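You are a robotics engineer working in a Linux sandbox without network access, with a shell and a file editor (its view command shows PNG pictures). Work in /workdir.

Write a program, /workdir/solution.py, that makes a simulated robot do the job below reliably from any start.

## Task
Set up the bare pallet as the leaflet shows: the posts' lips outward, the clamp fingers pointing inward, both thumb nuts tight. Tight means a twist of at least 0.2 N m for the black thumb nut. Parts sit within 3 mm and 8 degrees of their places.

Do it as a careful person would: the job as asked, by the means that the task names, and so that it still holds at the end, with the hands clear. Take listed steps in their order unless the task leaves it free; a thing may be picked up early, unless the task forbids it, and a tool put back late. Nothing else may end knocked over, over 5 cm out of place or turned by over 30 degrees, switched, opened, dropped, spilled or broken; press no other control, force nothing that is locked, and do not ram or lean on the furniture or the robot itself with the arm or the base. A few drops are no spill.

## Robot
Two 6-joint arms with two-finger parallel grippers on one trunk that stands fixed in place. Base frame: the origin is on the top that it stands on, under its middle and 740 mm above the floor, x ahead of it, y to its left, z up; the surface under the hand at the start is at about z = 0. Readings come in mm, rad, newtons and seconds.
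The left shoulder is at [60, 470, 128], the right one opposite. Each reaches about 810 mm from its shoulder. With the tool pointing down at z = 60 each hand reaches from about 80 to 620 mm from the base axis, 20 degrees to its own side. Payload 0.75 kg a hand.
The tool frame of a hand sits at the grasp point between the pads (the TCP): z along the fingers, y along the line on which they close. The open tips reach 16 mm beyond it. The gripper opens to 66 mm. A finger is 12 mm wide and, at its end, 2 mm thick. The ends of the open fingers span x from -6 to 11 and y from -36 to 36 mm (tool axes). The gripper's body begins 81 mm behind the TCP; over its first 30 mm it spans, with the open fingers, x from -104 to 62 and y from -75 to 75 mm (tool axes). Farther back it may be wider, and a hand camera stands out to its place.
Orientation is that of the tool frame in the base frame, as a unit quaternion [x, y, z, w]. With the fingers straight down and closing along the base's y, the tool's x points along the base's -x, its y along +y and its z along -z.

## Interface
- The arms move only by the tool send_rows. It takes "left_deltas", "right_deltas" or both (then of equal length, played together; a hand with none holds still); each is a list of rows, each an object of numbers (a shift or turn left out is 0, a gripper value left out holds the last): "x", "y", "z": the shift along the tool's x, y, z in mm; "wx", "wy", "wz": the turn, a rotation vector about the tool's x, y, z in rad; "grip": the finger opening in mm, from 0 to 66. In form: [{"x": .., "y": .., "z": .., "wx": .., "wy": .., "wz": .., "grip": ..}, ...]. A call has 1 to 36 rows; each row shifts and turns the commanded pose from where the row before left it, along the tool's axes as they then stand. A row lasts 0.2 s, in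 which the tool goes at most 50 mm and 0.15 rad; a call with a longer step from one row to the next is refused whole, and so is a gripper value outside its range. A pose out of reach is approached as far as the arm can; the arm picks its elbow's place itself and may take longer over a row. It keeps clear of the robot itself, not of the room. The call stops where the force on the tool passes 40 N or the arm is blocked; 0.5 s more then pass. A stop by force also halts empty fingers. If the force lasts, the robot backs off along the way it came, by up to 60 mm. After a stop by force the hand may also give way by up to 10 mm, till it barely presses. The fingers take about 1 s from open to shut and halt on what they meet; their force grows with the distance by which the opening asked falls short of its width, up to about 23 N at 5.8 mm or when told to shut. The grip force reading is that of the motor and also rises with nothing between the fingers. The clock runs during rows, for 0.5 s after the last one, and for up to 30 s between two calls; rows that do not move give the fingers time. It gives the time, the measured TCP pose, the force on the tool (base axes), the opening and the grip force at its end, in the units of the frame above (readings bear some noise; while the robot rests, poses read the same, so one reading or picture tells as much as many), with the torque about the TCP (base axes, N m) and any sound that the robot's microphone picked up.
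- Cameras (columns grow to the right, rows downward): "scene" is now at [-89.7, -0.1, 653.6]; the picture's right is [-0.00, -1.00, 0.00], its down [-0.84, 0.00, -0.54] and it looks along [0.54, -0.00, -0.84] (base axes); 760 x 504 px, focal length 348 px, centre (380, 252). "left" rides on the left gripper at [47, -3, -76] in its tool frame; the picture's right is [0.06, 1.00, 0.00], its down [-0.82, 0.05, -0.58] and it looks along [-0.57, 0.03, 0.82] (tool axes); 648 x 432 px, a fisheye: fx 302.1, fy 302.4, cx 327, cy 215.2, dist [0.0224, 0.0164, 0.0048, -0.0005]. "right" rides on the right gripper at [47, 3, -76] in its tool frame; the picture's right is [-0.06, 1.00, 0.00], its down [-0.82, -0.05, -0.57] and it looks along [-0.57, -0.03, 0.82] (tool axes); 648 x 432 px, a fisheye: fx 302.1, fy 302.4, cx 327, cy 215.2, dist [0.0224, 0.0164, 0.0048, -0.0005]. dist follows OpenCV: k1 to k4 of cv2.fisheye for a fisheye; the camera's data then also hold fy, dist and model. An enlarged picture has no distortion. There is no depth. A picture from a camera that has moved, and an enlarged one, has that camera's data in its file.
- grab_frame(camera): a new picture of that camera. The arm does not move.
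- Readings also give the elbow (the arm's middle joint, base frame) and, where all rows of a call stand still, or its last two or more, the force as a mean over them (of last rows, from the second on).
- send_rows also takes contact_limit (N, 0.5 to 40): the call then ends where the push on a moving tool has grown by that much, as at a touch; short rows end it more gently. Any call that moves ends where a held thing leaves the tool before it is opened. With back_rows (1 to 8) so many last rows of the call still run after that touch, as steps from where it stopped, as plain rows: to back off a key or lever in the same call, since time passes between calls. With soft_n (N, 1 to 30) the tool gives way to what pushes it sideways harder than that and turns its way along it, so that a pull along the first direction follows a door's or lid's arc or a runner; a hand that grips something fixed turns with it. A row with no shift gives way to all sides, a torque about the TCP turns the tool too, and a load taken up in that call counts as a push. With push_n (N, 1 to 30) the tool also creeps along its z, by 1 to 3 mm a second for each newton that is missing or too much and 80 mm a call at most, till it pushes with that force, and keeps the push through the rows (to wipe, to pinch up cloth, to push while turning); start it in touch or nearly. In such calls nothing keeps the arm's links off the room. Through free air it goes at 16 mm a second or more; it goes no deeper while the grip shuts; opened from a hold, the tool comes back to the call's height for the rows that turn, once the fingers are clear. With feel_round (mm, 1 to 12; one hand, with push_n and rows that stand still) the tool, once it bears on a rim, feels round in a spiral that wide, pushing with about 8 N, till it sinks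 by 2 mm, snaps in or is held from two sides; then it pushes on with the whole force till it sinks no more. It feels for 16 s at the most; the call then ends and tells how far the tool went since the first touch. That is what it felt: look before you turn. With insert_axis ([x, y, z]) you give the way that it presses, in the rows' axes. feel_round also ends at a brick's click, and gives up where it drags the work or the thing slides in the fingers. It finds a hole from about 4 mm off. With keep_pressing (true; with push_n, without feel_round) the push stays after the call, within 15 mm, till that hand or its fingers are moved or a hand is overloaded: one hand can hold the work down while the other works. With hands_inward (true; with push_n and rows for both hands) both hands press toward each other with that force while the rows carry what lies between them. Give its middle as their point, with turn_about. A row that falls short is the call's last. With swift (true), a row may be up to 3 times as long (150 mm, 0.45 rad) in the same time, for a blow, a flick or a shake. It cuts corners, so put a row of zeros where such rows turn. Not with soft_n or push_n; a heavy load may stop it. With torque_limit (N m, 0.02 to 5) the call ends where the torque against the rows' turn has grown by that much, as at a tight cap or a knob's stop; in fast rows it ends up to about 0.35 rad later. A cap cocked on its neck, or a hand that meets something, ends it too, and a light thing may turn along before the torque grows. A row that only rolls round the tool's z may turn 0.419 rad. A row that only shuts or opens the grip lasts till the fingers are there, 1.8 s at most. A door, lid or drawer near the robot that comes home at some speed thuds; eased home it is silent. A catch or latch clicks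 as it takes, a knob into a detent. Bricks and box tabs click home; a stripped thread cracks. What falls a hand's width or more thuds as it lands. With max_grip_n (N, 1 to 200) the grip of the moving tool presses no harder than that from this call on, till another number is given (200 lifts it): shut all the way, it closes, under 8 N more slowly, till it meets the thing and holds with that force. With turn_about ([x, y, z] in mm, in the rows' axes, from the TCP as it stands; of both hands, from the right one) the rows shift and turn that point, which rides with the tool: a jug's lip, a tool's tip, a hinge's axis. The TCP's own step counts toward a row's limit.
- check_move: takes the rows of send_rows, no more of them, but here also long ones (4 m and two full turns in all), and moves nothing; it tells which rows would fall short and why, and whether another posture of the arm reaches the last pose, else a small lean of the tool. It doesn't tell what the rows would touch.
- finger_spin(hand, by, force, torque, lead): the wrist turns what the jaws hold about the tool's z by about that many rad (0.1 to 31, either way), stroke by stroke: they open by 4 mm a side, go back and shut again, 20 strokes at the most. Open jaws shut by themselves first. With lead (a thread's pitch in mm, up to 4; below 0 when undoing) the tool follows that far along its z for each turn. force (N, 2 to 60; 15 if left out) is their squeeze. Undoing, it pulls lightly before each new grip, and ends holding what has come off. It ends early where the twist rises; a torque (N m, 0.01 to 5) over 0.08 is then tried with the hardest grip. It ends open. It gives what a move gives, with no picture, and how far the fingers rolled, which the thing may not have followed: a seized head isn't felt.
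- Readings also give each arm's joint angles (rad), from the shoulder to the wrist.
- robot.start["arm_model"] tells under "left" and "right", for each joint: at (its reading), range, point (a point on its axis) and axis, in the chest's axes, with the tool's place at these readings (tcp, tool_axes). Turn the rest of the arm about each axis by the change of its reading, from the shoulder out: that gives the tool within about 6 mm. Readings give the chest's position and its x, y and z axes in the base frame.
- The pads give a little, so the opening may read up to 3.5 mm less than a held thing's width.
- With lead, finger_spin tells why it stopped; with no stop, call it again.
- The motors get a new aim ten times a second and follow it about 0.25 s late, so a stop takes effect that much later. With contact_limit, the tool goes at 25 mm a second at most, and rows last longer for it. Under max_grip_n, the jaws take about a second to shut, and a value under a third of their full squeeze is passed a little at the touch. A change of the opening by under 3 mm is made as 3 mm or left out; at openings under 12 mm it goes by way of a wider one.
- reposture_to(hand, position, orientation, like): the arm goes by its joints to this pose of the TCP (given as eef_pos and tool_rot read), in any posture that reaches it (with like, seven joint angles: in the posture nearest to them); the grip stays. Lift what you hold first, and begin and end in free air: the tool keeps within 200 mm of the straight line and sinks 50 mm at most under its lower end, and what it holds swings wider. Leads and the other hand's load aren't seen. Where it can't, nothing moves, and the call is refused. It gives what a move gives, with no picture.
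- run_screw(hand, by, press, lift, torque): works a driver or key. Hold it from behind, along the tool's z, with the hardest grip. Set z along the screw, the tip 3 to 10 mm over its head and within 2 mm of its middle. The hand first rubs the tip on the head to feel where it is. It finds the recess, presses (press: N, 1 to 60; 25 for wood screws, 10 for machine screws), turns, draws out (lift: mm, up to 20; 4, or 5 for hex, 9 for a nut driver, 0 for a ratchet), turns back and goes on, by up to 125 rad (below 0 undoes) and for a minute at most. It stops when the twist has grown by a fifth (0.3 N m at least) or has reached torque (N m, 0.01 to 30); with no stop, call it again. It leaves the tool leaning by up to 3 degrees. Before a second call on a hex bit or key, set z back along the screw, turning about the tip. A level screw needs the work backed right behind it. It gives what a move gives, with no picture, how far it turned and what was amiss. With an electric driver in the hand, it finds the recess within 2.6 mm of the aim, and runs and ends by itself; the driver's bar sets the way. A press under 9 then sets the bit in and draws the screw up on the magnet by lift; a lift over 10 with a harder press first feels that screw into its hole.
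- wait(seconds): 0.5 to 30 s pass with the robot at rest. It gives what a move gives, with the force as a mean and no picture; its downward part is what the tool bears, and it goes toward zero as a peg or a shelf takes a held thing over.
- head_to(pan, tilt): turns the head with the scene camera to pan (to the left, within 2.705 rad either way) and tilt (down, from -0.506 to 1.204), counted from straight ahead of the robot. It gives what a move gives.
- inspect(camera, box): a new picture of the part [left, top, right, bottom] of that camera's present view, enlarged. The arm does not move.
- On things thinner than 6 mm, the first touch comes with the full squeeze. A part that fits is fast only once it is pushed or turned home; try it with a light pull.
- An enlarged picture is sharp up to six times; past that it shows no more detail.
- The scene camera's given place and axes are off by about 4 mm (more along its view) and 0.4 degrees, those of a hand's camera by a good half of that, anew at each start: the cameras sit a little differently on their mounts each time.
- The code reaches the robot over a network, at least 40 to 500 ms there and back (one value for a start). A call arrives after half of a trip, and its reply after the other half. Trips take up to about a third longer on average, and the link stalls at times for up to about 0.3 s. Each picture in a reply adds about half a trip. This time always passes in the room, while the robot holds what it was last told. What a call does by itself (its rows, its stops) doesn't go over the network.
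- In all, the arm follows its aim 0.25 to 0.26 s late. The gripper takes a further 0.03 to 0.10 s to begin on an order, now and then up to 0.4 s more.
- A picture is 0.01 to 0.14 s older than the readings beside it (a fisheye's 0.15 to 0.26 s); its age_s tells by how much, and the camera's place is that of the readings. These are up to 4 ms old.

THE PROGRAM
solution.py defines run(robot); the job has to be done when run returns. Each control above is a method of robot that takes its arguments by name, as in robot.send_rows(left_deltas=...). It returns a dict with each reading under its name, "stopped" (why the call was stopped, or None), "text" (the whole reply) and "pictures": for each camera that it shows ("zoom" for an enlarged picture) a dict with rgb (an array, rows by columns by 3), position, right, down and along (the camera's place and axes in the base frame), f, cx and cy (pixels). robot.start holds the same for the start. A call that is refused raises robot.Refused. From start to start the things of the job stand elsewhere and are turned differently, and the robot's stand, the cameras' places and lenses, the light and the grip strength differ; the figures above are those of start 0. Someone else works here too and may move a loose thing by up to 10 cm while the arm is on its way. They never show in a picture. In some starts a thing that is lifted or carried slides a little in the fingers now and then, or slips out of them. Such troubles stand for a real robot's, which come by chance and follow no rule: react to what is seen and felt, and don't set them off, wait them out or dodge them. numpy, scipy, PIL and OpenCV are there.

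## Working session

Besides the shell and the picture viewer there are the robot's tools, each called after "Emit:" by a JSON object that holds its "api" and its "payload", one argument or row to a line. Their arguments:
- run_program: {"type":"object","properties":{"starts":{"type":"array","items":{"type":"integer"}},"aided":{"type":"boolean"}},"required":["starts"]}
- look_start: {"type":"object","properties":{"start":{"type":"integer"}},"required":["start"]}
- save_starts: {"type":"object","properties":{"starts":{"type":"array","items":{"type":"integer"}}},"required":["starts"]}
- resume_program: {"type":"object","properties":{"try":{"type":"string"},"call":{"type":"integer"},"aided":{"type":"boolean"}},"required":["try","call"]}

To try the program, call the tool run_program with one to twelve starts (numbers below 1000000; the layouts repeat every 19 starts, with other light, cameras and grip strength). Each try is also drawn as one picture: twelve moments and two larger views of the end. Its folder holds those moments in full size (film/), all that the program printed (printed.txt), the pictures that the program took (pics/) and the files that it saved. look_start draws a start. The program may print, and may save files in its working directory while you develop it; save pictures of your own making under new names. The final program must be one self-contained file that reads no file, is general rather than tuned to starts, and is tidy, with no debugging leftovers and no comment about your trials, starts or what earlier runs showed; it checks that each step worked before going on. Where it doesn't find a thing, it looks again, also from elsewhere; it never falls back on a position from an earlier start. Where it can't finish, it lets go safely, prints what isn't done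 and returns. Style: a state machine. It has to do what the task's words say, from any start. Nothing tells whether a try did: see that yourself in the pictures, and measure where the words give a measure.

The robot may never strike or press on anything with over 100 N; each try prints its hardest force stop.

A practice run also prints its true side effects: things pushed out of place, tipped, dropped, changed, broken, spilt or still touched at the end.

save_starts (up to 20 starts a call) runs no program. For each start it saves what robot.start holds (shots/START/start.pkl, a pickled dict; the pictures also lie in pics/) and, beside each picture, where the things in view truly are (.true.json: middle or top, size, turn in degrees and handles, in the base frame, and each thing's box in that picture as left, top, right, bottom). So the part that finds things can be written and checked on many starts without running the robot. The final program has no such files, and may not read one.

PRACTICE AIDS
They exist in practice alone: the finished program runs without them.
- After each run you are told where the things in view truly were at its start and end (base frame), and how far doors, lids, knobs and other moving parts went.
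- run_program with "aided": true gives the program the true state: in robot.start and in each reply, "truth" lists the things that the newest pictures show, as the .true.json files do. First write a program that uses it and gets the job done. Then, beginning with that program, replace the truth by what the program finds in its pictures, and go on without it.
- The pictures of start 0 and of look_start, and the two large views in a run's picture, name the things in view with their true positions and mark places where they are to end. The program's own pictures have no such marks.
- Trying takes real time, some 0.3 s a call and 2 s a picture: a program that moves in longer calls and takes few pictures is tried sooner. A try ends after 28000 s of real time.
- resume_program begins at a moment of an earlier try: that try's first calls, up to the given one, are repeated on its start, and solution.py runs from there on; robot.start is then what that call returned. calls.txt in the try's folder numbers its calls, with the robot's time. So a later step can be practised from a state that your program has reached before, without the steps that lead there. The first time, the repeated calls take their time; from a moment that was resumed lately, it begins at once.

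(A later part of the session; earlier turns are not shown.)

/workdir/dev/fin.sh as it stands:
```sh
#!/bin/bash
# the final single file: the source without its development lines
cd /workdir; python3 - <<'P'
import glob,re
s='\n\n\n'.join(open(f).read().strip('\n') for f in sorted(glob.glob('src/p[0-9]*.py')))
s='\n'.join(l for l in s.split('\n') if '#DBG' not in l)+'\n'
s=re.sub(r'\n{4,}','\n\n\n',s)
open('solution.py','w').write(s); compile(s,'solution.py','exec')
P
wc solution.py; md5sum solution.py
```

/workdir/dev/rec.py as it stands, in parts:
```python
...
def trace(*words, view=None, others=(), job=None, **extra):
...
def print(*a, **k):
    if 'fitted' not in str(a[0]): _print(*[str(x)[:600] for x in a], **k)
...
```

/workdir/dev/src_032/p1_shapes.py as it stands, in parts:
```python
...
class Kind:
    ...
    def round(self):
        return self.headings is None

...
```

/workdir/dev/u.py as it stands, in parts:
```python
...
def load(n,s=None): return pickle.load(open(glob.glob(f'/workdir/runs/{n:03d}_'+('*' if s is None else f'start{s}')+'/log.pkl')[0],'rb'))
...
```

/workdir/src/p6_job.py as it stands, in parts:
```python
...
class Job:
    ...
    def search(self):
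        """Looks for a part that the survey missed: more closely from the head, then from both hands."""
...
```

```bash
cd /workdir; cat src/p3_arm.py
```

```text
# ------------------------------------------------------------------ the robot

UPPER_ARM, FOREARM, HAND_LENGTH = 305.94, 300.0, 199.7
ELBOW_BEND = math.atan2(60, 300)
EASY_REACH = 595.0                # of the wrist, from the shoulder
JOINTS_LOW = np.array([-2.6, -1.7, ELBOW_BEND + 0.22, -2.6, 0.25, -2.95])
JOINTS_HIGH = np.array([2.6, 1.2, 2.95, 2.6, 2.17, 2.95])
JOINTS_USUAL = np.array([0.8, 0.4, 1.1, 0.0, 1.5, 0.0])
FRICTION = np.array([4.0, 12.0, 8.0, 4.0, 5.0, 4.5]) / 1000     # how far a joint trails its aim
DITHER = np.array([6.0, 15.0, -12.0, 5.0, 7.0, 6.0]) / 1000
RUN_UP = FRICTION * [3.5, 0, 3.5, 3.5, 3.5, 3.5]                # after which it surely trails
SAG = np.array([0.0, 7.0, 0.0, 0.0, 0.0, 0.0]) / 1000           # how far it rests off its aim
WIDE_OPEN = 66.0
CAMERA_SIGHT = unit(np.array([-43.0, 0.0, 85.0]))               # from a hand's camera to its pads, in the tool frame
MOST_MISSES = 4                   # of the pallet in a row, after which an arm is calibrated anew
BENCH_MIDDLE = np.array([350.0, 0.0, 30.0])
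ERROR_SPREAD = np.r_[np.array([0.7, 0.6, 0.7, 2, 2, 2]) * DEG, np.full(6, 0.1 * DEG),
                     np.full(3, 0.2 * DEG), np.full(3, 3.0), np.full(3, 0.25 * DEG), np.full(3, 1.5)]


class Trouble(Exception):
    """A step did not work out."""


class Stopped(Trouble):
    """A move ended early, or was refused."""


class NoWay(Trouble):
    """The hand has no clear way to a pose."""


class Unseen(Trouble):
    """A part does not show where it should be."""


class Rig:
    """The link to the robot, with its latest readings."""

    def __init__(self, robot):
        self.robot, self.readings = robot, dict(robot.start)
        self.arms = [Arm(self, 'left'), Arm(self, 'right')]

    def call(self, control, **arguments):
        try:
            reply = getattr(self.robot, control)(**arguments)
        except self.robot.Refused as refusal:
            raise Stopped(f'{control} was refused: {refusal}') from refusal
        self.readings.update(reply)
        return reply

    def picture(self, camera, window=None):
        if window is None:
            return View(self.call('grab_frame', camera=camera)['pictures'][camera])
        return View(self.call('inspect', camera=camera, box=[round(float(b)) for b in window])['pictures']['zoom'])

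    def panorama(self, fine=False):
        """One large picture of the bench, put together from enlarged parts of the head camera's view."""
        width, lefts, tops = (190, (0, 190, 380, 570), (63, 189, 315)) if fine else (285, (0, 237, 474), (63, 252))
        tiles = [self.call('inspect', camera='scene', box=[x, y, x + width, y + width * 504 // 760])['pictures']['zoom']
                 for y in tops for x in lefts]
        return stitched(tiles)


class Arm:
    """One arm: its kinematics, what is known of its errors, and its moves.

    Joints are given as the motors read them. The errors (joint offsets and gains, a shift of the
    base and one of the hand) turn them into the hand's true pose; a Kalman filter learns them.
    """

    def __init__(self, rig, name):
        self.rig, self.name = rig, name
        self.side = 1 if name == 'left' else -1
        self.shoulder = np.add(rig.readings['chest position'], rig.readings['arm_model'][name]['point'][1])
        self.errors, self.doubt = np.zeros(24), np.diag(ERROR_SPREAD ** 2)
        self.misses = MOST_MISSES
        self.barred = []          # hand poses at which the robot would not let it go on
        self.lens = View(rig.readings['pictures'][name])
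        self.joints = self.inverse(self.read_pose())
        self.aim = self.forward(self.joints - SAG)
        self.read_mount = self.mount = inv(self.read_pose()) @ self.lens.read
        self.settled = False      # whether it rests free of friction,
        self.rest, self.rests = self.joints, 0      # the joints at which it should, and how often in a row it has

    def reading(self, what):
        return self.rig.readings[f'{self.name}_{what}']

    def read_pose(self):
        return pose(Rotation.from_quat(self.reading('tool_rot')).as_matrix(), self.reading('eef_pos'))

    @property
    def opening(self):
        return self.reading('opening')

    @property
    def calibrated(self):
        return self.misses < MOST_MISSES

    # ---- kinematics

    def elbow(self, q):
        return self.shoulder + rot_z(-self.side * q[0]) @ rot_y(q[1] + ELBOW_BEND)[:, 2] * UPPER_ARM

    def forward(self, q):
        R = rot_z(-self.side * q[0]) @ rot_y(q[1] + q[2])
        wrist = self.elbow(q) + R[:, 2] * FOREARM
        R = R @ rot_z(-self.side * q[3]) @ rot_y(q[4]) @ rot_z(-self.side * q[5])
        return pose(R, wrist + R[:, 2] * HAND_LENGTH)

    def inverse(self, T):
        """The joints for one pose or for a stack of poses. Out of reach, the elbow comes out straight."""
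        x, y, z = (T[..., :3, 3] - HAND_LENGTH * T[..., :3, 2] - self.shoulder).T
        heading = np.arctan2(y, x)
        cosine = (x * x + y * y + z * z - UPPER_ARM ** 2 - FOREARM ** 2) / (2 * UPPER_ARM * FOREARM)
        bend = np.arccos(np.clip(cosine, -1, 1))
        lean = np.arctan2(np.hypot(x, y), z) - np.arctan2(FOREARM * np.sin(bend), UPPER_ARM + FOREARM * np.cos(bend))
        forearm = Rotation.from_euler('ZY', np.stack([heading, lean + bend], -1)).as_matrix()
        M = np.swapaxes(forearm, -1, -2) @ T[..., :3, :3]
        return np.stack([-self.side * heading, lean - ELBOW_BEND, bend + ELBOW_BEND,
                         -self.side * np.arctan2(M[..., 1, 2], M[..., 0, 2]), np.arccos(np.clip(M[..., 2, 2], -1, 1)),
                         -self.side * np.arctan2(M[..., 2, 1], -M[..., 2, 0])], -1)

    def pose_at(self, q, errors=None):
        e = self.errors if errors is None else errors
        T = self.forward(q + e[:6] + e[6:12] * (q - JOINTS_USUAL)) @ pose(rot(e[18:21]), e[21:])
        return displaced(T, e[12:18], BENCH_MIDDLE)

    def joints_for(self, T):
        e = self.errors
        q = self.inverse(inv(displaced(np.eye(4), e[12:18], BENCH_MIDDLE)) @ T @ inv(pose(rot(e[18:21]), e[21:])))
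        q = (q - e[:6] + e[6:12] * JOINTS_USUAL) / (1 + e[6:12])
        q[..., 5] = wrapped(q[..., 5])
        return q

    def raised(self, T, height):
        """The pose (or stack of poses) so much higher, drawn toward the shoulder where that is out of reach."""
        T = T.copy()
        T[..., 2, 3] += height
        wrist = T[..., :3, 3] - HAND_LENGTH * T[..., :3, 2] - self.shoulder
        reach = np.sqrt(np.maximum(EASY_REACH ** 2 - wrist[..., 2:] ** 2, 0))
        share = reach / norm(wrist[..., :2], axis=-1, keepdims=True)
        T[..., :2, 3] -= wrist[..., :2] * np.maximum(1 - share, 0)
        return T

    @property
    def pose(self):
        return self.pose_at(self.joints)

    @property
    def runout(self):
        """The hand's pose as seen from the point of the last joint's axis that lies level with it."""
        return pose(None, (*self.errors[21:23], 0))

    # ---- seeing

    def look(self, at=None, span=0.0):
        """A picture from the hand's camera; with 'at', an enlarged one of 'span' mm round that point."""
        window = None
        if at is not None:
            self.lens.pose = self.pose @ self.mount
            half = np.clip(self.lens.scale(at) * span / 2, 45, 180)
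            middle = self.lens.project(at)[0].clip(half, self.lens.size - half)
            window = np.r_[middle - half, middle + half]
        view = self.rig.picture(self.name, window)
        self._take_joints(self.inverse(view.read @ inv(self.read_mount)))
        self.place_view(view)
        return view

    def place_view(self, view):
        view.pose = self.pose @ self.mount
        view.blockers = [(fingers(self.opening + 2), self.pose)]

    def _take_joints(self, q):
        self.joints = q
        if self.settled:
            self.aim = self.forward(self.rest + (q - self.rest) / self.rests - SAG)

    def find_fingertips(self, least):
        """Learns where the camera sits on the hand from the open fingers' outline."""
        view = self.look(apply(self.pose, [0, 0, 5]), 82)
        view.pose, view.blockers = self.read_mount, []
        shape, loose, fits = fingertips(self.opening), spread(0.3 * DEG, 3.0), []
        for depth in range(-18, 19, 2):
            T = pose(None, depth * CAMERA_SIGHT)
            fits.append(fit_shape(shape, [view], T, loose, search_shape(shape, view, T, loose, 70).pose, reach=12))
        fit = max(fits, key=lambda fit: fit.share)
        if fit.share > least:
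            self.mount = inv(fit.pose) @ self.read_mount
        return fit.share > least

    def sensitivity(self):
        """How the hand's twist about its grasp point depends on each of the errors."""
        T, steps = self.pose, np.diag(ERROR_SPREAD / 100)
        return np.stack([twist_between(T, self.pose_at(self.joints, self.errors + step), T[:3, 3]) / step.sum()
                         for step in steps], 1)

    def calibrate(self, view, pallet, others):
        """Learns from where the pallet shows in the view. Tells whether it showed clearly."""
        for _ in range(3):
            H, pivot = self.sensitivity(), self.pose[:3, 3]
            expected = H @ self.doubt @ H.T + H[:, :6] @ H[:, :6].T * 0.0005 ** 2 + spread(0.04 * DEG, 0.2)
            turn, shift = (math.sqrt(np.trace(part)) for part in (expected[:3, :3], expected[3:, 3:]))
            start, rough = pallet, shift > 4
            if rough:
                turns = np.linspace(-2, 2, 7) * turn / 1.7
                start = search_shape(PALLET, view, pallet, expected, 35, turns, others, pivot).pose
            reach = 12 if rough else 4 + shift * view.scale(pivot)
            fit = fit_shape(PALLET, [view], pallet, 4 * expected, start, others, pivot, reach)
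            twist = twist_between(fit.pose, pallet, pivot)
            surprise = twist @ np.linalg.solve(expected, twist)
            if fit.count < (120 if rough else 10) or fit.share < 0.62 or surprise > 150:
                return False
            self.errors = self.errors + self.doubt @ H.T @ np.linalg.solve(expected, twist)
            if norm(twist[:3]) < 0.7 * DEG:
                break
            self.place_view(view)
        weight = 4 * fit.information @ inv(expected @ (4 * fit.information) + np.eye(6))
        self.doubt = self.doubt - self.doubt @ H.T @ weight @ H @ self.doubt
        self._take_joints(self.joints_for(pallet @ inv(fit.pose) @ view.pose @ inv(self.mount)))
        self.place_view(view)
        return True

    # ---- moving

    def _rows(self, aims):
        """Rows that lead the commanded pose through the aims. They are rounded as the robot rounds them."""
        rows = []
        for aim in aims:
            step = inv(self.aim) @ aim
            for left in range(1 + int(max(norm(step[:3, 3]) / 49, norm(rotvec(step[:3, :3])) / 0.148)), 0, -1):
                step = inv(self.aim) @ aim
                shift, turn = np.round(step[:3, 3] / left, 1), np.round(rotvec(step[:3, :3]) / left, 4)
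                rows.append(dict(zip(('x', 'y', 'z', 'wx', 'wy', 'wz'), np.r_[shift, turn].tolist())))
                self.aim = self.aim @ pose(rot(turn), shift)
        return rows

    def use(self, control, **arguments):
        """Calls a control that moves this arm by its own rules."""
        try:
            return self.rig.call(control, **arguments)
        finally:
            self.aim, self.settled, self.rests = self.read_pose(), False, 0
            self.joints = self.inverse(self.aim)

    def play(self, rows, aim, **options):
        """Plays rows that bring the commanded pose to the aim. Tells why they were stopped, if they were."""
        rests = self.rests
        reply = self.use('send_rows', **{f'{self.name}_deltas': rows}, **options)
        stopped = reply['stopped']
        if 'out of reach' in reply['text']:
            self.barred.append(self.pose)
            stopped = f'the {self.name} arm cannot go on there'
        if not stopped:
            self.aim, self.rests = aim, rests
        return stopped

    def send(self, path, grip=None, **options):
        """Plays the joint aims of the path, one a row."""
        rows = self._rows([self.forward(q - SAG) for q in path])
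        if grip is not None:
            rows[0]['grip'] = float(grip)
        for first in range(0, len(rows), 36):
            stopped = self.play(rows[first:first + 36], self.aim, **options)
            if stopped:
                raise Stopped(stopped)
        self.doubt[:6, :6] += np.eye(6) * (0.015 * DEG) ** 2

    def joint_line(self, a, b, pace):
        """Joints from a to b, easing in and out, at up to 'pace' mm a row."""
        probes = [self.forward(a + (b - a) * k / 4) for k in range(5)]
        length = max(max(norm(B[:3, 3] - A[:3, 3]) / pace, norm(rotvec(A[:3, :3].T @ B[:3, :3])) / 0.14)
                     for A, B in zip(probes, probes[1:]))
        share = np.linspace(0, 1, 3 + int(5 * length))[1:]
        return list(a + np.outer(share - 0.25 * np.sin(2 * math.pi * share) / (2 * math.pi), b - a))

    def straight_line(self, a, T, pace):
        """Joints that take the hand straight from where joints a put it to T."""
        A = self.pose_at(a)
        twist = twist_between(A, T, A[:3, 3])
        count = 1 + int(max(norm(twist[3:]) / pace, norm(twist[:3]) / (0.006 * pace)))
        return [self.joints_for(displaced(A, twist * (k + 1) / count, A[:3, 3])) for k in range(count)]

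    def follow(self, path, dither=0.0, grip=None, **options):
        """Follows the joints of the path, leading each by its friction.

        With dither, the joints then swing ever less about the last place, which frees them from
        their friction and leaves the hand there within a fraction of a millimetre.
        """
        steps = np.diff([self.joints, *path], axis=0)
        aims = [q + FRICTION * np.tanh(step / 0.001) for q, step in zip(path, steps)]
        if dither:
            sizes = np.linspace(dither, 0.4, 6 + 2 * round(2 * dither))
            aims += [path[-1] + DITHER * size * (-1) ** k for k, size in enumerate(sizes)] + [path[-1]]
        self.send(aims + aims[-1:] * (2 if dither else 3), grip, **options)
        if dither:
            self.rests = min(self.rests + 1, 3) if abs(path[-1] - self.rest)[:5].max() < 0.08 else 1
            self.rest, self.settled = path[-1], True
            self._take_joints(self.joints)

    def glide(self, T, pace=12.0, dither=0.0, grip=None, **options):
        self.follow(self.straight_line(self.joints, T, pace), dither, grip, **options)

    def lower(self, T, height, lag=0.0):
        """Comes down to T from that height, each joint from one side. Returns the joints wanted.

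        The joints then trail alike each time, and a press can follow without drifting sideways.
        """
        end = self.joints_for(T)
        way = end - self.joints_for(lifted(T, height))
        start = end - np.where(way > -0.002, 1, -1) * np.maximum(abs(way), RUN_UP)
        self.follow([*np.linspace(self.joints, start + lag, 4)[1:], *np.linspace(start, end, 6)[1:] + lag])
        return end

        self.play([{'grip': float(opening)}], self.aim)

    def relax(self):
        """Makes the present pose the commanded one, so that the hand does not spring when it lets go."""
        aim = self.aim
        try:
            self.use('reposture_to', hand=self.name, position=self.reading('eef_pos'),
                     orientation=self.reading('tool_rot'), like=self.reading('joint angles'))
        except Stopped:           # too near the robot itself: the command stays as it was
            self.aim = aim

    def press_down(self, rows, force, **options):
        """Lets the hand creep straight down till it pushes with that force."""
        way, still = -self.pose[2, :3], {f'{self.name}_deltas': [{}] * min(rows, 36)}
        self.use('send_rows', **still, push_n=force, insert_axis=way.tolist(), **options)

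    def roll(self, by, step, **options):
        """Turns the last joint alone by that angle about the tool's z. Tells whether it got there."""
        count = 1 + int(abs(by) / step)
        return not self.play([{'wz': by / count}] * count + [{}], self.aim @ pose(rot_z(by)), **options)
```

```bash
cd /workdir; cat > /tmp/a.py <<'E'
import pickle,numpy as np
R=pickle.load(open('runs/034_start107/replies.pkl','rb'))
for i in range(619,633):
    n,k,r=R[i]
    print(i+1,n,{a:(b if not isinstance(b,list) else (len(b),b[0])) for a,b in k.items()})
    if isinstance(r,dict): print('   ',r.get('stopped'),r.get('left_eef_pos'),r.get('left_opening'),r.get('left_contact_force'),r.get('left_wrist_torque'), r['text'][:200].replace('\n',' | '))
E
python3 /tmp/a.py | cut -c1-420
```

```text
Traceback (most recent call last):
  File "/tmp/a.py", line 4, in <module>
    n,k,r=R[i]
          ~^^^
IndexError: tuple index out of range
```

```bash
cd /workdir; tail -25 dev/rec.py | cut -c1-250; python3 -c "
import pickle
R=pickle.load(open('runs/034_start107/replies.pkl','rb'));print(type(R),len(R),[type(x) for x in R],[len(x) for x in R])"
```

```text
HOOK = lambda job: None
WATCH = lambda job, state: None
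RESUME = None
class Enough(BaseException): pass
def HALT(e): trace('EXC', traceback.format_exc()[-900:]); print(traceback.format_exc()[-600:])
_print = print
def print(*a, **k):
    if 'fitted' not in str(a[0]): _print(*[str(x)[:600] for x in a], **k)
def run(robot):
    try:
        rec, state = Recorder(robot), State.FIND_PALLET
        if RESUME:
            blob = pickle.load(open(f'/workdir/runs/{RESUME[0]}/snaps.pkl', 'rb'))[RESUME[1]]
            rec.start = {**pickle.loads(blob)['readings'], **robot.start}; STATE['n'] = RESUME[1]
            import json
            rec.start['pictures'] = {c: {**json.load(open(f'/workdir/runs/{RESUME[0]}/pics/000_{c}.json')), 'rgb': np.zeros((432, 648, 3), np.uint8)} for c in ('left', 'right')}
        job = Job(rec)
        if RESUME: state = restore(job, blob)
        job.run(HOOK(job) or state)
    except Enough: pass
    except Exception: print(traceback.format_exc()[-600:])
    finally:
        print('real %.0f cpu %.0f mem %.0f' % (time.time() - STATE['t0'], time.process_time(), resource.getrusage(0).ru_maxrss / 1024))
        pickle.dump(SNAPS, open('snaps.pkl', 'wb'))
        pickle.dump(({a: b for a, b in robot.start.items() if a != 'pictures'}, REPLIES), open('replies.pkl', 'wb'))
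<class 'tuple'> 2 [<class 'dict'>, <class 'list'>] [24, 682]
```

```bash
cd /workdir; sed -i "s/'rb'))$/'rb'))[1]/" /tmp/a.py; python3 /tmp/a.py | cut -c1-420
```

```text
620 send_rows {'left_deltas': (1, {'grip': 44.0})}
    None [455.5, 61.3, 106.0] 43.9 [-1.0, 1.4, -0.1] [-0.04, 0.01, 0.0] time_s: 1150.6 | left_eef_pos: [455.5, 61.3, 106.0] | left_tool_rot: [0.984, -0.176, 0.019, 0.025] | left_contact_force: [-1.0, 1.4, -0.1] | left_mean force: [-0.63, 1.14, -1.16] | left_wrist_torque: [-0.04, 0.
621 send_rows {'left_deltas': (15, {'wz': np.float64(-0.38572827508820345)}), 'torque_limit': 0.15}
    None [454.9, 61.2, 105.1] 43.9 [1.4, -1.5, 0.7] [0.04, 0.02, 0.0] time_s: 1154.2 | left_eef_pos: [454.9, 61.2, 105.1] | left_tool_rot: [0.813, -0.582, 0.027, 0.014] | left_contact_force: [1.4, -1.5, 0.7] | left_wrist_torque: [0.04, 0.02, 0.0] | left_opening: 43.9 | left_finger_
622 send_rows {'left_deltas': (1, {'grip': 0.0})}
    None [454.1, 60.9, 106.8] 26.4 [0.3, -0.3, 2.3] [0.12, -0.07, 0.04] time_s: 1155.3 | left_eef_pos: [454.1, 60.9, 106.8] | left_tool_rot: [0.813, -0.582, 0.027, 0.016] | left_contact_force: [0.3, -0.3, 2.3] | left_mean force: [-0.3, 0.15, 0.83] | left_wrist_torque: [0.12, -0.07,
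623 send_rows {'left_deltas': (19, {'wz': np.float64(0.2997493606010953)}), 'torque_limit': 0.15}
    None [455.3, 60.6, 107.3] 25.6 [-3.3, 3.4, -0.3] [-0.18, 0.03, 0.02] time_s: 1159.7 | left_eef_pos: [455.3, 60.6, 107.3] | left_tool_rot: [0.985, -0.169, 0.019, 0.026] | left_contact_force: [-3.3, 3.4, -0.3] | left_wrist_torque: [-0.18, 0.03, 0.02] | left_opening: 25.6 | left_fing
624 send_rows {'left_deltas': (1, {'grip': 44.0})}
    None [455.4, 60.4, 107.5] 43.7 [-3.2, 3.7, -1.6] [-0.07, -0.06, 0.03] time_s: 1160.7 | left_eef_pos: [455.4, 60.4, 107.5] | left_tool_rot: [0.985, -0.172, 0.02, 0.026] | left_contact_force: [-3.2, 3.7, -1.6] | left_mean force: [-3.08, 3.06, -1.01] | left_wrist_torque: [-0.07, -0.
625 send_rows {'left_deltas': (15, {'wz': np.float64(-0.38505063139566975)}), 'torque_limit': 0.15}
    None [455.0, 60.5, 105.6] 43.7 [-3.1, 2.7, -1.7] [-0.07, -0.06, 0.0] time_s: 1164.3 | left_eef_pos: [455.0, 60.5, 105.6] | left_tool_rot: [0.811, -0.584, 0.028, 0.015] | left_contact_force: [-3.1, 2.7, -1.7] | left_wrist_torque: [-0.07, -0.06, 0.0] | left_opening: 43.7 | left_fing
626 send_rows {'left_deltas': (1, {'grip': 0.0})}
    None [454.5, 60.0, 107.2] 26.4 [-3.9, 3.6, -0.6] [-0.1, 0.02, 0.0] time_s: 1165.4 | left_eef_pos: [454.5, 60.0, 107.2] | left_tool_rot: [0.813, -0.582, 0.028, 0.015] | left_contact_force: [-3.9, 3.6, -0.6] | left_mean force: [-3.55, 3.33, -0.52] | left_wrist_torque: [-0.1, 0.0
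627 send_rows {'left_deltas': (19, {'wz': np.float64(0.29983289517093464)}), 'torque_limit': 0.15}
    stopped in row 7 (left hand): the held thing left the tool; the commanded pose is now the measured one [455.9, 60.7, 111.2] 0.0 [1.1, -0.6, 0.4] [0.03, 0.01, 0.02] time_s: 1167.4 | left_eef_pos: [455.9, 60.7, 111.2] | left_tool_rot: [-0.005, 0.999, -0.03, 0.019] | left_contact_force: [1.1, -0.6, 0.4] | left_wrist_torque: [0.03, 0.01, 0.02] | left_opening: 0.0 | left_finger_
628 send_rows {'left_deltas': (8, {'x': -0.4, 'y': -0.6, 'z': -3.9, 'wx': 0.0011, 'wy': -0.001, 'wz': 0.0004, 'grip': 44.0})}
    None [455.2, 60.4, 122.0] 44.1 [-1.6, 1.3, -1.8] [-0.05, -0.07, 0.01] time_s: 1169.6 | left_eef_pos: [455.2, 60.4, 122.0] | left_tool_rot: [-0.002, 0.999, -0.03, 0.017] | left_contact_force: [-1.6, 1.3, -1.8] | left_mean force: [-2.43, 2.78, -0.93] | left_wrist_torque: [-0.05, -0
629 send_rows {'left_deltas': (2, {'wz': np.float64(0.20217212337145896)}), 'torque_limit': 0.15}
    None [455.1, 60.7, 122.4] 44.1 [-0.9, 0.9, 0.2] [0.0, 0.02, 0.03] time_s: 1170.6 | left_eef_pos: [455.1, 60.7, 122.4] | left_tool_rot: [0.097, 0.995, -0.027, 0.02] | left_contact_force: [-0.9, 0.9, 0.2] | left_wrist_torque: [0.0, 0.02, 0.03] | left_opening: 44.1 | left_finger_f
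630 send_rows {'left_deltas': (20, {'x': 2.1, 'y': -0.3, 'z': -0.4, 'wx': 0.0101, 'wy': -0.004, 'wz': 0.0006})}
    None [453.5, 61.9, 98.5] 44.1 [2.5, -2.7, -0.2] [0.0, 0.04, -0.02] time_s: 1175.1 | left_eef_pos: [453.5, 61.9, 98.5] | left_tool_rot: [0.098, 0.995, -0.026, 0.014] | left_contact_force: [2.5, -2.7, -0.2] | left_mean force: [3.72, -3.74, 0.32] | left_wrist_torque: [0.0, 0.04, 
631 grab_frame {'camera': 'left'}
    None None None None None taken
632 reposture_to {'hand': 'left', 'position': (3, 453.5), 'orientation': (4, 0.098), 'like': (7, 0.796)}
    None [452.6, 62.7, 94.4] 44.1 [0.6, 0.2, 1.1] [0.11, 0.07, -0.01] time_s: 1176.1 | left_eef_pos: [452.6, 62.7, 94.4] | left_tool_rot: [0.098, 0.995, -0.021, 0.009] | left_contact_force: [0.6, 0.2, 1.1] | left_wrist_torque: [0.11, 0.07, -0.01] | left_opening: 44.1 | left_finger_
633 send_rows {'left_deltas': (6, {'x': -0.6, 'y': -0.7, 'z': -9.4, 'wx': 0.0007, 'wy': -0.0011, 'wz': 0.0003})}
    None [451.6, 63.7, 109.0] 44.1 [-0.8, 1.1, -1.1] [-0.07, -0.05, -0.04] time_s: 1177.8 | left_eef_pos: [451.6, 63.7, 109.0] | left_tool_rot: [0.098, 0.995, -0.017, 0.004] | left_contact_force: [-0.8, 1.1, -1.1] | left_mean force: [-1.62, 1.5, -0.43] | left_wrist_torque: [-0.07, -0.
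```

```bash
cd /workdir; cat > /tmp/b.py <<'E'
import glob,re,numpy as np
rows=[]
for f in sorted(glob.glob('runs/02[6-9]_*/trace.txt')+glob.glob('runs/03*/trace.txt')):
    last=None;lean=0
    for l in open(f):
        m=re.search(r' nut (left|right) .* lean ([\d.]+)',l)
        if m: lean=float(m.group(2))
        m=re.search(r' centre \[(.*?)\]',l)
        if m: last=np.array(m.group(1).split(),float)
        m=re.search(r' stroke \[(.*?)\] (\S+) .* (\S+) (True|False)',l)
        if m and last is not None:
            rows.append((f[5:18],lean,last[2],float(m.group(1).split()[2]),float(m.group(3)),m.group(4)))
A=np.array([r[1:5] for r in rows]);print(len(A))
for lo,hi in((-9,-2),(-2,0),(0,1),(1,2),(2,3.1)):
    s=A[(A[:,1]>=lo)&(A[:,1]<hi)]
    print(lo,hi,len(s),np.percentile(s[:,2],[50,90,100]).round(1),(s[:,3]<20).sum())
for r in rows:
    if r[3]>4.2 or r[4]<20: print(r)
print(np.percentile(A[:,0],[10,50,90,100]))
E
python3 /tmp/b.py; grep -n "NUT = \|def thumb\|NUT\b" src/p1_shapes.py | head; grep -n "^TIP" src/*.py
```

```text
281
-9 -2 51 [-2.8  0.   2.2] 0
-2 0 103 [-0.1  2.8  8.4] 1
0 1 57 [1.  2.  3.5] 0
1 2 41 [2.  3.3 4.3] 0
2 3.1 29 [2.9 3.4 9.5] 1
('027_start61/t', 4.0, np.float64(-1.9), 4.65, 25.7, 'True')
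('027_start70/t', 5.5, np.float64(-0.7), 8.36, 0.0, 'False')
('034_start107/', 9.0, np.float64(1.0), 4.34, 25.6, 'True')
('034_start107/', 9.0, np.float64(2.6), 9.48, 0.0, 'False')
[ 0.  0.  6. 10.]
292:NUT = Kind('thumb nut',
296:PARTS = (PAD, PIN, TALL_POST, SHORT_POST, SLEEVE, CLAMP, NUT)      # in the leaflet's order
```

```bash
cd /workdir; grep -n "TROUBLE" -B14 -A6 runs/034_start108/trace.txt | cut -c1-200; grep -n "TROUBLE" -B8 -A22 runs/034_start110/trace.txt | cut -c1-200
```

```text
300-347 662 pallet True [-0.  -0.1 -0.2  0.   0.  -0. ]
301-349 673 sight 0.86 [ 0.2 -0.  -0.9  0.1 -0.6 -0. ]
302-349 673 insert 8 [-0.3  0.6  0.1  0.1  0.1  0.1] [-1.4, 2.6, -0.2]
303-349 673 == RELEASE left spacer sleeve
304-353 681 pallet True [-0.  -0.  -0.1  0.   0.   0. ]
305-354 681 sight 0.86 [-0.3  0.7  0.6 -0.1 -0.   0.1]
306-354 681 seated 0.7 0.6 0.1
307-354 681 == SURVEY left spacer sleeve
308-361 687 survey True [382.2  42.3] -89.51 missing []
309-361 687 == PLAN left spacer sleeve
310-361 687 plan spacer sleeve [ 225.3 -206.7   -0. ] up 1.00 left cost 6.3 tilt 35 11 ((0, 0, 22),) 0.0
311-361 687 == APPROACH left spacer sleeve
312-364 701 sight 0.81 [-0.1 -0.1  0.5 -0.1 -0.   0.8]
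313-366 707 sight 0.00 [ 0.  0. -0. -0.  0. -0.]
314:366 707 TROUBLE the spacer sleeve is not between the fingers
315-366 707 == RECOVER left spacer sleeve
316-368 712 == SURVEY left spacer sleeve
317-375 719 survey True [382.2  42.3] -89.52 missing []
318-375 719 == PLAN left spacer sleeve
319-375 719 plan spacer sleeve [ 273.2 -280.7    0. ] up 1.00 right cost 6.8 tilt 30 11 ((0, 0, 22),) 0.0
320-375 719 == APPROACH right spacer sleeve
558-653 1213 centre [0.  0.1 3.3] -0.62
559-655 1217 pallet True [-0.   0.2  0.6  0.  -0.   0. ]
560-655 1217 centre [ 0.3  0.6 -0.9] -0.63
561-656 1217 sight 0.66 [-0.1  0.  -0.4  0.3 -0.3 -0.1]
562-656 1217 nut height 0.0
563-656 1217 == TIGHTEN right thumb nut
564-662 1225 centre [-0.9  1.   1.9] -0.38
565-667 1232 tighten -0.01 [0.   0.29 0.24 0.18 0.14] 26.3 28.8 [-0.12  0.6   1.1 ]
566:670 1237 TROUBLE the thumb nut is not tight yet
567-670 1237 == RECOVER right thumb nut
568-672 1239 == SURVEY right thumb nut
569-679 1244 survey True [388.6 -47.1] -90.17 missing []
570-679 1244 == PLAN right thumb nut
571-679 1244 == REACH_NUT right thumb nut
572-679 1244 nut right [448.1 -52.8 104. ] lean 3.5
573-681 1254 pallet True [-0.2 -0.   0.5  0.   0.  -0. ]
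574-683 1259 pallet True [ 0.  -0.   0.3  0.  -0.   0. ]
575-683 1259 centre [-0.5 -1.7 -5.9] -0.07
576-685 1264 pallet True [-0.1 -0.1  0.2 -0.   0.   0. ]
577-685 1264 centre [0.5 0.5 1.1] -0.07
578-685 1264 == RUN_DOWN right thumb nut
579-686 1266 centre [0.2 0.7 1.3] -2.69
580-688 1269 stroke [2.1  0.29 1.94] -2.63 [0.03, -0.04, -0.21] [-1.0, 0.5, -0.7] 25.9 False
581-692 1278 pallet True [ 0.  -0.1 -0.3 -0.   0.  -0. ]
582-692 1278 centre [-0.5  0.3 -2.8] -0.64
583-694 1282 pallet True [ 0.  -0.1  0.1 -0.   0.  -0. ]
584-694 1282 centre [ 0.4 -1.4 -0.8] -0.64
585-695 1282 sight 0.66 [-0.2  0.   0.4 -0.1 -0.2  0.1]
586-695 1282 nut height 0.4
587-695 1282 == TIGHTEN right thumb nut
588-701 1290 centre [-0.6 -1.2  1.8] -0.40
```

```bash
cd /workdir; rm -rf dev/src_034; cp -r src dev/src_034; dev/fin.sh; awk 'length>120' solution.py | wc -l; grep -n -i "trace\|debug\|DBG\|HALT\|open(\|pickle\|truth" solution.py; python3 -m pyflakes solution.py 2>&1 | head; cp solution.py dev/final_035.py; sed -n 1,110p solution.py
```

```text
  2186  13300 107960 solution.py
547bbe61d7c2c5d02050126b8009da82  solution.py
0
860:            turn, shift = (math.sqrt(np.trace(part)) for part in (expected[:3, :3], expected[3:, 3:]))
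python3.13: No module named pyflakes
"""Sets up the fixture pallet as its leaflet shows.

The pallet is the reference for everything: the head camera and both arms are calibrated
against its outline and holes, and parts are located by fitting their shapes to edges in the
pictures. A state machine (class Job) takes each part through find, plan, pick, fit and check.
Lengths are in mm and angles in rad; poses are 4 x 4 matrices in the base frame.
"""
import collections
import contextlib
import functools
import itertools
import math
from dataclasses import dataclass
from enum import Enum, auto

import cv2
import numpy as np
from scipy.spatial.distance import cdist
from scipy.spatial.transform import Rotation

DEG = math.pi / 180
UP = np.array([0.0, 0.0, 1.0])
norm = np.linalg.norm
inv = np.linalg.inv


# ------------------------------------------------------------------ poses

def rot(vector):
    return Rotation.from_rotvec(np.array(vector, float)).as_matrix()


def rotvec(matrix):
    return Rotation.from_matrix(matrix).as_rotvec()


def rot_x(a):
    c, s = math.cos(a), math.sin(a)
    return np.array([[1.0, 0, 0], [0, c, -s], [0, s, c]])


def rot_y(a):
    c, s = math.cos(a), math.sin(a)
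    return np.array([[c, 0, s], [0, 1.0, 0], [-s, 0, c]])


def rot_z(a):
    c, s = math.cos(a), math.sin(a)
    return np.array([[c, -s, 0], [s, c, 0], [0, 0, 1.0]])


def pose(rotation=None, place=(0, 0, 0)):
    T = np.eye(4)
    T[:3, 3] = place
    if rotation is not None:
        T[:3, :3] = rotation
    return T


def apply(T, points):
    return np.asarray(points, float) @ T[:3, :3].T + T[:3, 3]


def shifted(T, by):
    """The pose, or the stack of poses, moved by that vector."""
    return T + np.outer(np.r_[by, 0], [0, 0, 0, 1])


def lifted(T, height):
    return shifted(T, UP * height)


def displaced(T, twist, pivot):
    """T turned by twist[:3] about the pivot, then shifted by twist[3:]."""
    R = rot(twist[:3])
    return pose(R @ T[:3, :3], R @ (T[:3, 3] - pivot) + pivot + twist[3:])


def twist_between(A, B, pivot):
    """The twist about the pivot that takes pose A to pose B."""
    D = B @ inv(A)
    return np.r_[rotvec(D[:3, :3]), apply(D, pivot) - pivot]


def unit(v):
    return v / (norm(v, axis=-1, keepdims=True) + 1e-12)


def angle_between(a, b):
    return math.acos(np.clip(unit(a) @ unit(b), -1, 1))


def wrapped(a):
    return (a + math.pi) % (2 * math.pi) - math.pi


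def spread(turn, shift):
    """Covariance of a twist from standard deviations (one number or three for each half)."""
    return np.diag(np.r_[np.broadcast_to(turn, 3), np.broadcast_to(shift, 3)] ** 2.0)


# ------------------------------------------------------------------ shapes

GREY = np.full(3, 1 / 3)
CONTRAST = {                      # weights of R, G, B under which a material stands out
    'blue': np.array([-0.8, -0.2, 1.0]), 'green': np.array([-0.8, 1.3, -0.5]),
    'red': np.array([0.8, -0.4, -0.4]), 'brass': np.array([0.45, 0.0, -1.0]),
    'black': -GREY, 'slate': -GREY, 'white': GREY, 'metal': None}
COLOURS = ('blue', 'green', 'red', 'brass')
```

Emit:
{"api": "run_program", "payload": {
  "starts": [111,112,113,114,115,116]
}}

```text
start 111: the program ran to its end; ended at 1181 s after 640 calls; force stops 0; side effects: none; picture: runs/035_start111/film.png
truly, at the start (base frame, mm): tall corner post middle [477.0, 57.0, 37.0], turned -160.0 degrees; tall corner post middle [577.0, 313.0, 37.0], turned -120.0 degrees; short corner post middle [135.0, -10.0, 28.0], turned -45.0 degrees; short corner post middle [271.0, 362.0, 28.0], turned -54.0 degrees; rest pad middle [458.0, 445.0, 21.0], turned -18.0 degrees; locating pin middle [170.0, 248.0, 38.0], turned -98.0 degrees; rest pad middle [160.0, 334.0, 21.0], turned -145.0 degrees; locating pin middle [161.0, 186.0, 38.0], turned -98.0 degrees; spacer sleeve middle [354.0, -243.0, 18.0], turned -16.0 degrees; clamp finger middle [170.0, -261.0, 6.0], turned -123.0 degrees; spacer sleeve middle [200.0, -148.0, 18.0], turned 97.0 degrees; clamp finger middle [264.0, -317.0, 6.0], turned -179.0 degrees; black thumb nut middle [491.0, -276.0, 8.0], turned -41.0 degrees; black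 thumb nut middle [469.0, -362.0, 8.0], turned 38.0 degrees; bare pallet middle [340.0, 10.0, 47.0], turned -90.0 degrees; leaflet middle [626.0, 9.0, 133.0], turned -91.0 degrees
truly, at the end (base frame, mm): tall corner post middle [392.0, 170.0, 53.0], turned -90.0 degrees; tall corner post middle [288.0, 170.0, 53.0], turned -90.0 degrees; short corner post middle [392.0, -65.0, 44.0], turned 90.0 degrees; short corner post middle [288.0, -65.0, 44.0], turned 90.0 degrees; rest pad middle [340.0, 105.0, 37.0], turned -78.0 degrees; locating pin middle [282.0, 110.0, 48.0], turned -90.0 degrees; rest pad middle [340.0, -15.0, 37.0], turned 61.0 degrees; locating pin middle [398.0, -10.0, 48.0], turned -77.0 degrees; clamp finger middle [393.0, 44.0, 74.0], turned -90.0 degrees; spacer sleeve middle [400.0, 45.0, 50.0], turned 170.0 degrees; clamp finger middle [287.0, 46.0, 74.0], turned 90.0 degrees; black thumb nut middle [400.0, 45.0, 87.0], turned 9.0 degrees; black thumb nut middle [280.0, 45.0, 87.0], turned 11.0 degrees; post block middle [405.0, 305.0, 11.0], turned -90.0 degrees; pin block middle [135.0, 221.0, 11.0], turned -98.0 degrees
rest pad fitted
rest pad fitted
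locating pin fitted
locating pin fitted
tall post fitted
tall post fitted
short post fitted
short post fitted
spacer sleeve fitted
spacer sleeve fitted
clamp finger fitted
clamp finger fitted
thumb nut fitted
thumb nut tightened to 0.53 N m
thumb nut fitted
thumb nut tightened to 0.44 N m
The pallet is set up.

start 112: the program ran to its end; ended at 1237 s after 666 calls; force stops 0; side effects: none; picture: runs/035_start112/film.png
truly, at the start (base frame, mm): tall corner post middle [494.0, 116.0, 37.0], turned 152.0 degrees; tall corner post middle [213.0, 214.0, 37.0], turned -77.0 degrees; short corner post middle [560.0, 361.0, 28.0], turned 151.0 degrees; short corner post middle [348.0, 481.0, 28.0], turned 31.0 degrees; rest pad middle [570.0, 441.0, 21.0], turned 7.0 degrees; locating pin middle [269.0, 419.0, 38.0], turned -82.0 degrees; rest pad middle [122.0, 213.0, 21.0], turned 95.0 degrees; locating pin middle [278.0, 358.0, 38.0], turned -82.0 degrees; spacer sleeve middle [346.0, -202.0, 18.0], turned 28.0 degrees; clamp finger middle [569.0, -334.0, 6.0], turned -109.0 degrees; spacer sleeve middle [384.0, -334.0, 18.0], turned -128.0 degrees; clamp finger middle [103.0, -75.0, 6.0], turned 27.0 degrees; black thumb nut middle [155.0, 39.0, 8.0], turned -19.0 degrees; black thumb nut middle [495.0, -163.0, 8.0], turned -7.0 degrees; bare pallet middle [340.0, 60.0, 47.0], turned -90.0 degrees; post block middle [405.0, 355.0, 11.0], turned -90.0 degrees
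truly, at the end (base frame, mm): tall corner post middle [392.0, 220.0, 53.0], turned -90.0 degrees; tall corner post middle [288.0, 220.0, 53.0], turned -90.0 degrees; short corner post middle [392.0, -15.0, 44.0], turned 90.0 degrees; short corner post middle [288.0, -15.0, 44.0], turned 90.0 degrees; rest pad middle [340.0, 35.0, 37.0], turned -54.0 degrees; locating pin middle [398.0, 40.0, 48.0], turned 1.0 degrees; rest pad middle [340.0, 155.0, 37.0], turned 123.0 degrees; locating pin middle [282.0, 160.0, 48.0], turned -120.0 degrees; clamp finger middle [392.0, 95.0, 74.0], turned -90.0 degrees; spacer sleeve middle [400.0, 95.0, 50.0], turned -41.0 degrees; clamp finger middle [287.0, 95.0, 74.0], turned 90.0 degrees; black thumb nut middle [280.0, 95.0, 87.0], turned -16.0 degrees; black thumb nut middle [400.0, 95.0, 87.0], turned 32.0 degrees; pin block middle [242.0, 384.0, 11.0], turned -82.0 degrees; post block middle [405.0, 355.0, 11.0], turned -90.0 degrees; bare pallet middle [340.0, 60.0, 47.0], turned -90.0 degrees
rest pad fitted
rest pad fitted
locating pin fitted
locating pin fitted
tall post fitted
tall post fitted
short post fitted
short post fitted
spacer sleeve fitted
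spacer sleeve fitted
clamp finger fitted
clamp finger fitted
thumb nut fitted
thumb nut tightened to 0.40 N m
thumb nut fitted
thumb nut tightened to 0.42 N m
The pallet is set up.

start 113: the program ran to its end; ended at 1252 s after 682 calls; force stops 0; side effects: none; picture: runs/035_start113/film.png
truly, at the start (base frame, mm): tall corner post middle [516.0, 352.0, 37.0], turned 82.0 degrees; tall corner post middle [522.0, 31.0, 37.0], turned 47.0 degrees; short corner post middle [574.0, 247.0, 28.0], turned -38.0 degrees; short corner post middle [511.0, -101.0, 28.0], turned 81.0 degrees; rest pad middle [218.0, 355.0, 21.0], turned 139.0 degrees; locating pin middle [338.0, 260.0, 38.0], turned -95.0 degrees; rest pad middle [161.0, 76.0, 21.0], turned 156.0 degrees; locating pin middle [333.0, 198.0, 38.0], turned -95.0 degrees; spacer sleeve middle [189.0, -1.0, 18.0], turned -144.0 degrees; clamp finger middle [536.0, -364.0, 6.0], turned 40.0 degrees; spacer sleeve middle [462.0, -283.0, 18.0], turned 10.0 degrees; clamp finger middle [200.0, -184.0, 6.0], turned -38.0 degrees; black thumb nut middle [263.0, -104.0, 8.0], turned -61.0 degrees; black thumb nut middle [600.0, -289.0, 8.0], turned 101.0 degrees; pin block middle [305.0, 232.0, 11.0], turned -95.0 degrees; bare pallet middle [390.0, -40.0, 47.0], turned -90.0 degrees
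truly, at the end (base frame, mm): tall corner post middle [338.0, 120.0, 53.0], turned -90.0 degrees; tall corner post middle [443.0, 120.0, 53.0], turned -90.0 degrees; short corner post middle [443.0, -115.0, 44.0], turned 90.0 degrees; short corner post middle [338.0, -114.0, 44.0], turned 90.0 degrees; rest pad middle [390.0, -65.0, 37.0], turned -28.0 degrees; locating pin middle [332.0, 60.0, 48.0], turned -119.0 degrees; rest pad middle [390.0, 55.0, 37.0], turned -169.0 degrees; locating pin middle [448.0, -60.0, 48.0], turned -51.0 degrees; spacer sleeve middle [450.0, -5.0, 50.0], turned -109.0 degrees; clamp finger middle [338.0, -4.0, 74.0], turned 90.0 degrees; spacer sleeve middle [330.0, -4.0, 50.0], turned 16.0 degrees; clamp finger middle [444.0, -4.0, 74.0], turned -91.0 degrees; black thumb nut middle [330.0, -5.0, 87.0], turned -84.0 degrees; black thumb nut middle [450.0, -5.0, 87.0], turned 109.0 degrees; pin block middle [305.0, 232.0, 11.0], turned -95.0 degrees; post block middle [455.0, 255.0, 11.0], turned -90.0 degrees
rest pad fitted
rest pad fitted
locating pin fitted
locating pin fitted
tall post fitted
tall post fitted
short post fitted
short post fitted
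spacer sleeve fitted
spacer sleeve fitted
clamp finger fitted
approach: the clamp finger is not between the fingers
clamp finger fitted
thumb nut fitted
thumb nut tightened to 0.39 N m
thumb nut fitted
thumb nut tightened to 0.31 N m
The pallet is set up.

start 114: the program ran to its end; ended at 1583 s after 719 calls; force stops 0; side effects: none; picture: runs/035_start114/film.png
truly, at the start (base frame, mm): tall corner post middle [376.0, 460.0, 37.0], turned 118.0 degrees; tall corner post middle [568.0, 225.0, 37.0], turned 7.0 degrees; short corner post middle [192.0, 40.0, 28.0], turned 78.0 degrees; short corner post middle [206.0, -27.0, 28.0], turned 26.0 degrees; rest pad middle [175.0, 152.0, 14.0], turned -9.0 degrees; locating pin middle [240.0, 270.0, 38.0], turned -100.0 degrees; rest pad middle [522.0, 206.0, 21.0], turned 103.0 degrees; locating pin middle [230.0, 209.0, 38.0], turned -100.0 degrees; spacer sleeve middle [521.0, -118.0, 18.0], turned 180.0 degrees; clamp finger middle [188.0, -147.0, 6.0], turned 19.0 degrees; spacer sleeve middle [153.0, -280.0, 18.0], turned -5.0 degrees; clamp finger middle [409.0, -250.0, 6.0], turned -148.0 degrees; black thumb nut middle [238.0, -310.0, 8.0], turned 60.0 degrees; black thumb nut middle [345.0, -285.0, 8.0], turned 21.0 degrees; pin block middle [204.0, 245.0, 11.0], turned -100.0 degrees; bare pallet middle [390.0, 10.0, 47.0], turned -90.0 degrees
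truly, at the end (base frame, mm): tall corner post middle [339.0, 170.0, 53.0], turned -90.0 degrees; tall corner post middle [442.0, 170.0, 53.0], turned -90.0 degrees; short corner post middle [339.0, -65.0, 44.0], turned 90.0 degrees; short corner post middle [443.0, -64.0, 44.0], turned 90.0 degrees; rest pad middle [390.0, -14.0, 37.0], turned 161.0 degrees; locating pin middle [332.0, 110.0, 48.0], turned -103.0 degrees; rest pad middle [390.0, 105.0, 37.0], turned 38.0 degrees; locating pin middle [448.0, -9.0, 48.0], turned -95.0 degrees; spacer sleeve middle [330.0, 46.0, 50.0], turned -180.0 degrees; clamp finger middle [338.0, 45.0, 74.0], turned 90.0 degrees; spacer sleeve middle [450.0, 45.0, 50.0], turned 93.0 degrees; clamp finger middle [444.0, 45.0, 74.0], turned -90.0 degrees; black thumb nut middle [450.0, 45.0, 87.0], turned -170.0 degrees; black thumb nut middle [330.0, 45.0, 87.0], turned 55.0 degrees; post block middle [455.0, 305.0, 11.0], turned -90.0 degrees; pin block middle [204.0, 245.0, 11.0], turned -100.0 degrees
rest pad fitted
rest pad fitted
locating pin fitted
locating pin fitted
tall post fitted
tall post fitted
short post fitted
short post fitted
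spacer sleeve fitted
spacer sleeve fitted
clamp finger fitted
carry: stopped in row 5 (right hand): the held thing left the tool; the commanded pose is now the measured one
grip: stopped in row 6 (left hand): the held thing left the tool; the commanded pose is now the measured one
clamp finger fitted
thumb nut fitted
thumb nut tightened to 0.42 N m
thumb nut fitted
thumb nut tightened to 0.42 N m
The pallet is set up.

start 115: the program ran to its end; ended at 1409 s after 728 calls; force stops 0; side effects: none; picture: runs/035_start115/film.png
truly, at the start (base frame, mm): tall corner post middle [542.0, 189.0, 37.0], turned -44.0 degrees; tall corner post middle [178.0, 184.0, 37.0], turned 145.0 degrees; short corner post middle [581.0, 250.0, 28.0], turned -125.0 degrees; short corner post middle [530.0, -53.0, 28.0], turned 73.0 degrees; rest pad middle [227.0, 282.0, 21.0], turned -3.0 degrees; locating pin middle [331.0, 336.0, 38.0], turned -90.0 degrees; rest pad middle [238.0, 113.0, 21.0], turned 56.0 degrees; locating pin middle [331.0, 274.0, 38.0], turned -90.0 degrees; spacer sleeve middle [273.0, -308.0, 18.0], turned -19.0 degrees; clamp finger middle [133.0, -91.0, 6.0], turned -52.0 degrees; spacer sleeve middle [554.0, -412.0, 18.0], turned 20.0 degrees; clamp finger middle [348.0, -375.0, 6.0], turned -159.0 degrees; black thumb nut middle [428.0, -220.0, 8.0], turned 141.0 degrees; black thumb nut middle [235.0, -143.0, 8.0], turned 118.0 degrees; bare pallet middle [390.0, 10.0, 47.0], turned -90.0 degrees; pin block middle [300.0, 305.0, 11.0], turned -90.0 degrees
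truly, at the end (base frame, mm): tall corner post middle [442.0, 170.0, 53.0], turned -90.0 degrees; tall corner post middle [338.0, 170.0, 53.0], turned -90.0 degrees; short corner post middle [442.0, -64.0, 44.0], turned 90.0 degrees; short corner post middle [338.0, -65.0, 44.0], turned 90.0 degrees; rest pad middle [390.0, -15.0, 37.0], turned 87.0 degrees; locating pin middle [332.0, 110.0, 48.0], turned -109.0 degrees; rest pad middle [390.0, 105.0, 37.0], turned 70.0 degrees; locating pin middle [448.0, -10.0, 48.0], turned -114.0 degrees; spacer sleeve middle [450.0, 46.0, 50.0], turned 119.0 degrees; clamp finger middle [337.0, 44.0, 74.0], turned 90.0 degrees; clamp finger middle [442.0, 44.0, 74.0], turned -90.0 degrees; black thumb nut middle [330.0, 45.0, 87.0], turned 141.0 degrees; black thumb nut middle [450.0, 45.0, 87.0], turned -174.0 degrees; pin block middle [299.0, 305.0, 11.0], turned -90.0 degrees; post block middle [455.0, 305.0, 11.0], turned -90.0 degrees
rest pad fitted
rest pad fitted
locating pin fitted
locating pin fitted
tall post fitted
tall post fitted
short post fitted
short post fitted
spacer sleeve fitted
spacer sleeve fitted
clamp finger fitted
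clamp finger fitted
thumb nut fitted
thumb nut tightened to 0.33 N m
approach: the thumb nut is not where it was seen
thumb nut fitted
thumb nut tightened to 0.42 N m
The pallet is set up.

start 116: the program ran to its end; ended at 1266 s after 661 calls; force stops 0; side effects: none; picture: runs/035_start116/film.png
truly, at the start (base frame, mm): tall corner post middle [91.0, 31.0, 37.0], turned -90.0 degrees; tall corner post middle [152.0, 59.0, 37.0], turned -92.0 degrees; short corner post middle [462.0, 71.0, 28.0], turned 19.0 degrees; short corner post middle [487.0, -43.0, 28.0], turned -7.0 degrees; rest pad middle [201.0, -36.0, 21.0], turned 92.0 degrees; locating pin middle [282.0, 215.0, 38.0], turned -98.0 degrees; rest pad middle [254.0, 288.0, 21.0], turned -179.0 degrees; locating pin middle [273.0, 154.0, 38.0], turned -98.0 degrees; spacer sleeve middle [384.0, -452.0, 18.0], turned 99.0 degrees; clamp finger middle [317.0, -357.0, 6.0], turned 0.0 degrees; spacer sleeve middle [220.0, -90.0, 18.0], turned 117.0 degrees; clamp finger middle [183.0, -171.0, 6.0], turned -35.0 degrees; black thumb nut middle [473.0, -237.0, 8.0], turned -90.0 degrees; black thumb nut middle [545.0, -354.0, 8.0], turned 78.0 degrees; bare pallet middle [340.0, -90.0, 47.0], turned -90.0 degrees; pin block middle [247.0, 189.0, 11.0], turned -98.0 degrees
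truly, at the end (base frame, mm): tall corner post middle [288.0, 70.0, 53.0], turned -90.0 degrees; tall corner post middle [392.0, 70.0, 53.0], turned -90.0 degrees; short corner post middle [392.0, -165.0, 44.0], turned 90.0 degrees; short corner post middle [288.0, -164.0, 44.0], turned 90.0 degrees; rest pad middle [340.0, -115.0, 37.0], turned 75.0 degrees; locating pin middle [398.0, -110.0, 48.0], turned -18.0 degrees; rest pad middle [340.0, 5.0, 37.0], turned 167.0 degrees; locating pin middle [282.0, 10.0, 48.0], turned -111.0 degrees; spacer sleeve middle [280.0, -55.0, 50.0], turned 132.0 degrees; clamp finger middle [288.0, -54.0, 74.0], turned 90.0 degrees; spacer sleeve middle [400.0, -54.0, 50.0], turned 133.0 degrees; clamp finger middle [393.0, -54.0, 74.0], turned -91.0 degrees; black thumb nut middle [280.0, -55.0, 87.0], turned -163.0 degrees; black thumb nut middle [400.0, -55.0, 87.0], turned 112.0 degrees; post block middle [405.0, 205.0, 11.0], turned -90.0 degrees; pin block middle [247.0, 189.0, 11.0], turned -98.0 degrees
rest pad fitted
rest pad fitted
locating pin fitted
locating pin fitted
tall post fitted
tall post fitted
short post fitted
short post fitted
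spacer sleeve fitted
spacer sleeve fitted
clamp finger fitted
clamp finger fitted
thumb nut fitted
thumb nut tightened to 0.47 N m
thumb nut fitted
thumb nut tightened to 0.42 N m
The pallet is set up.
```

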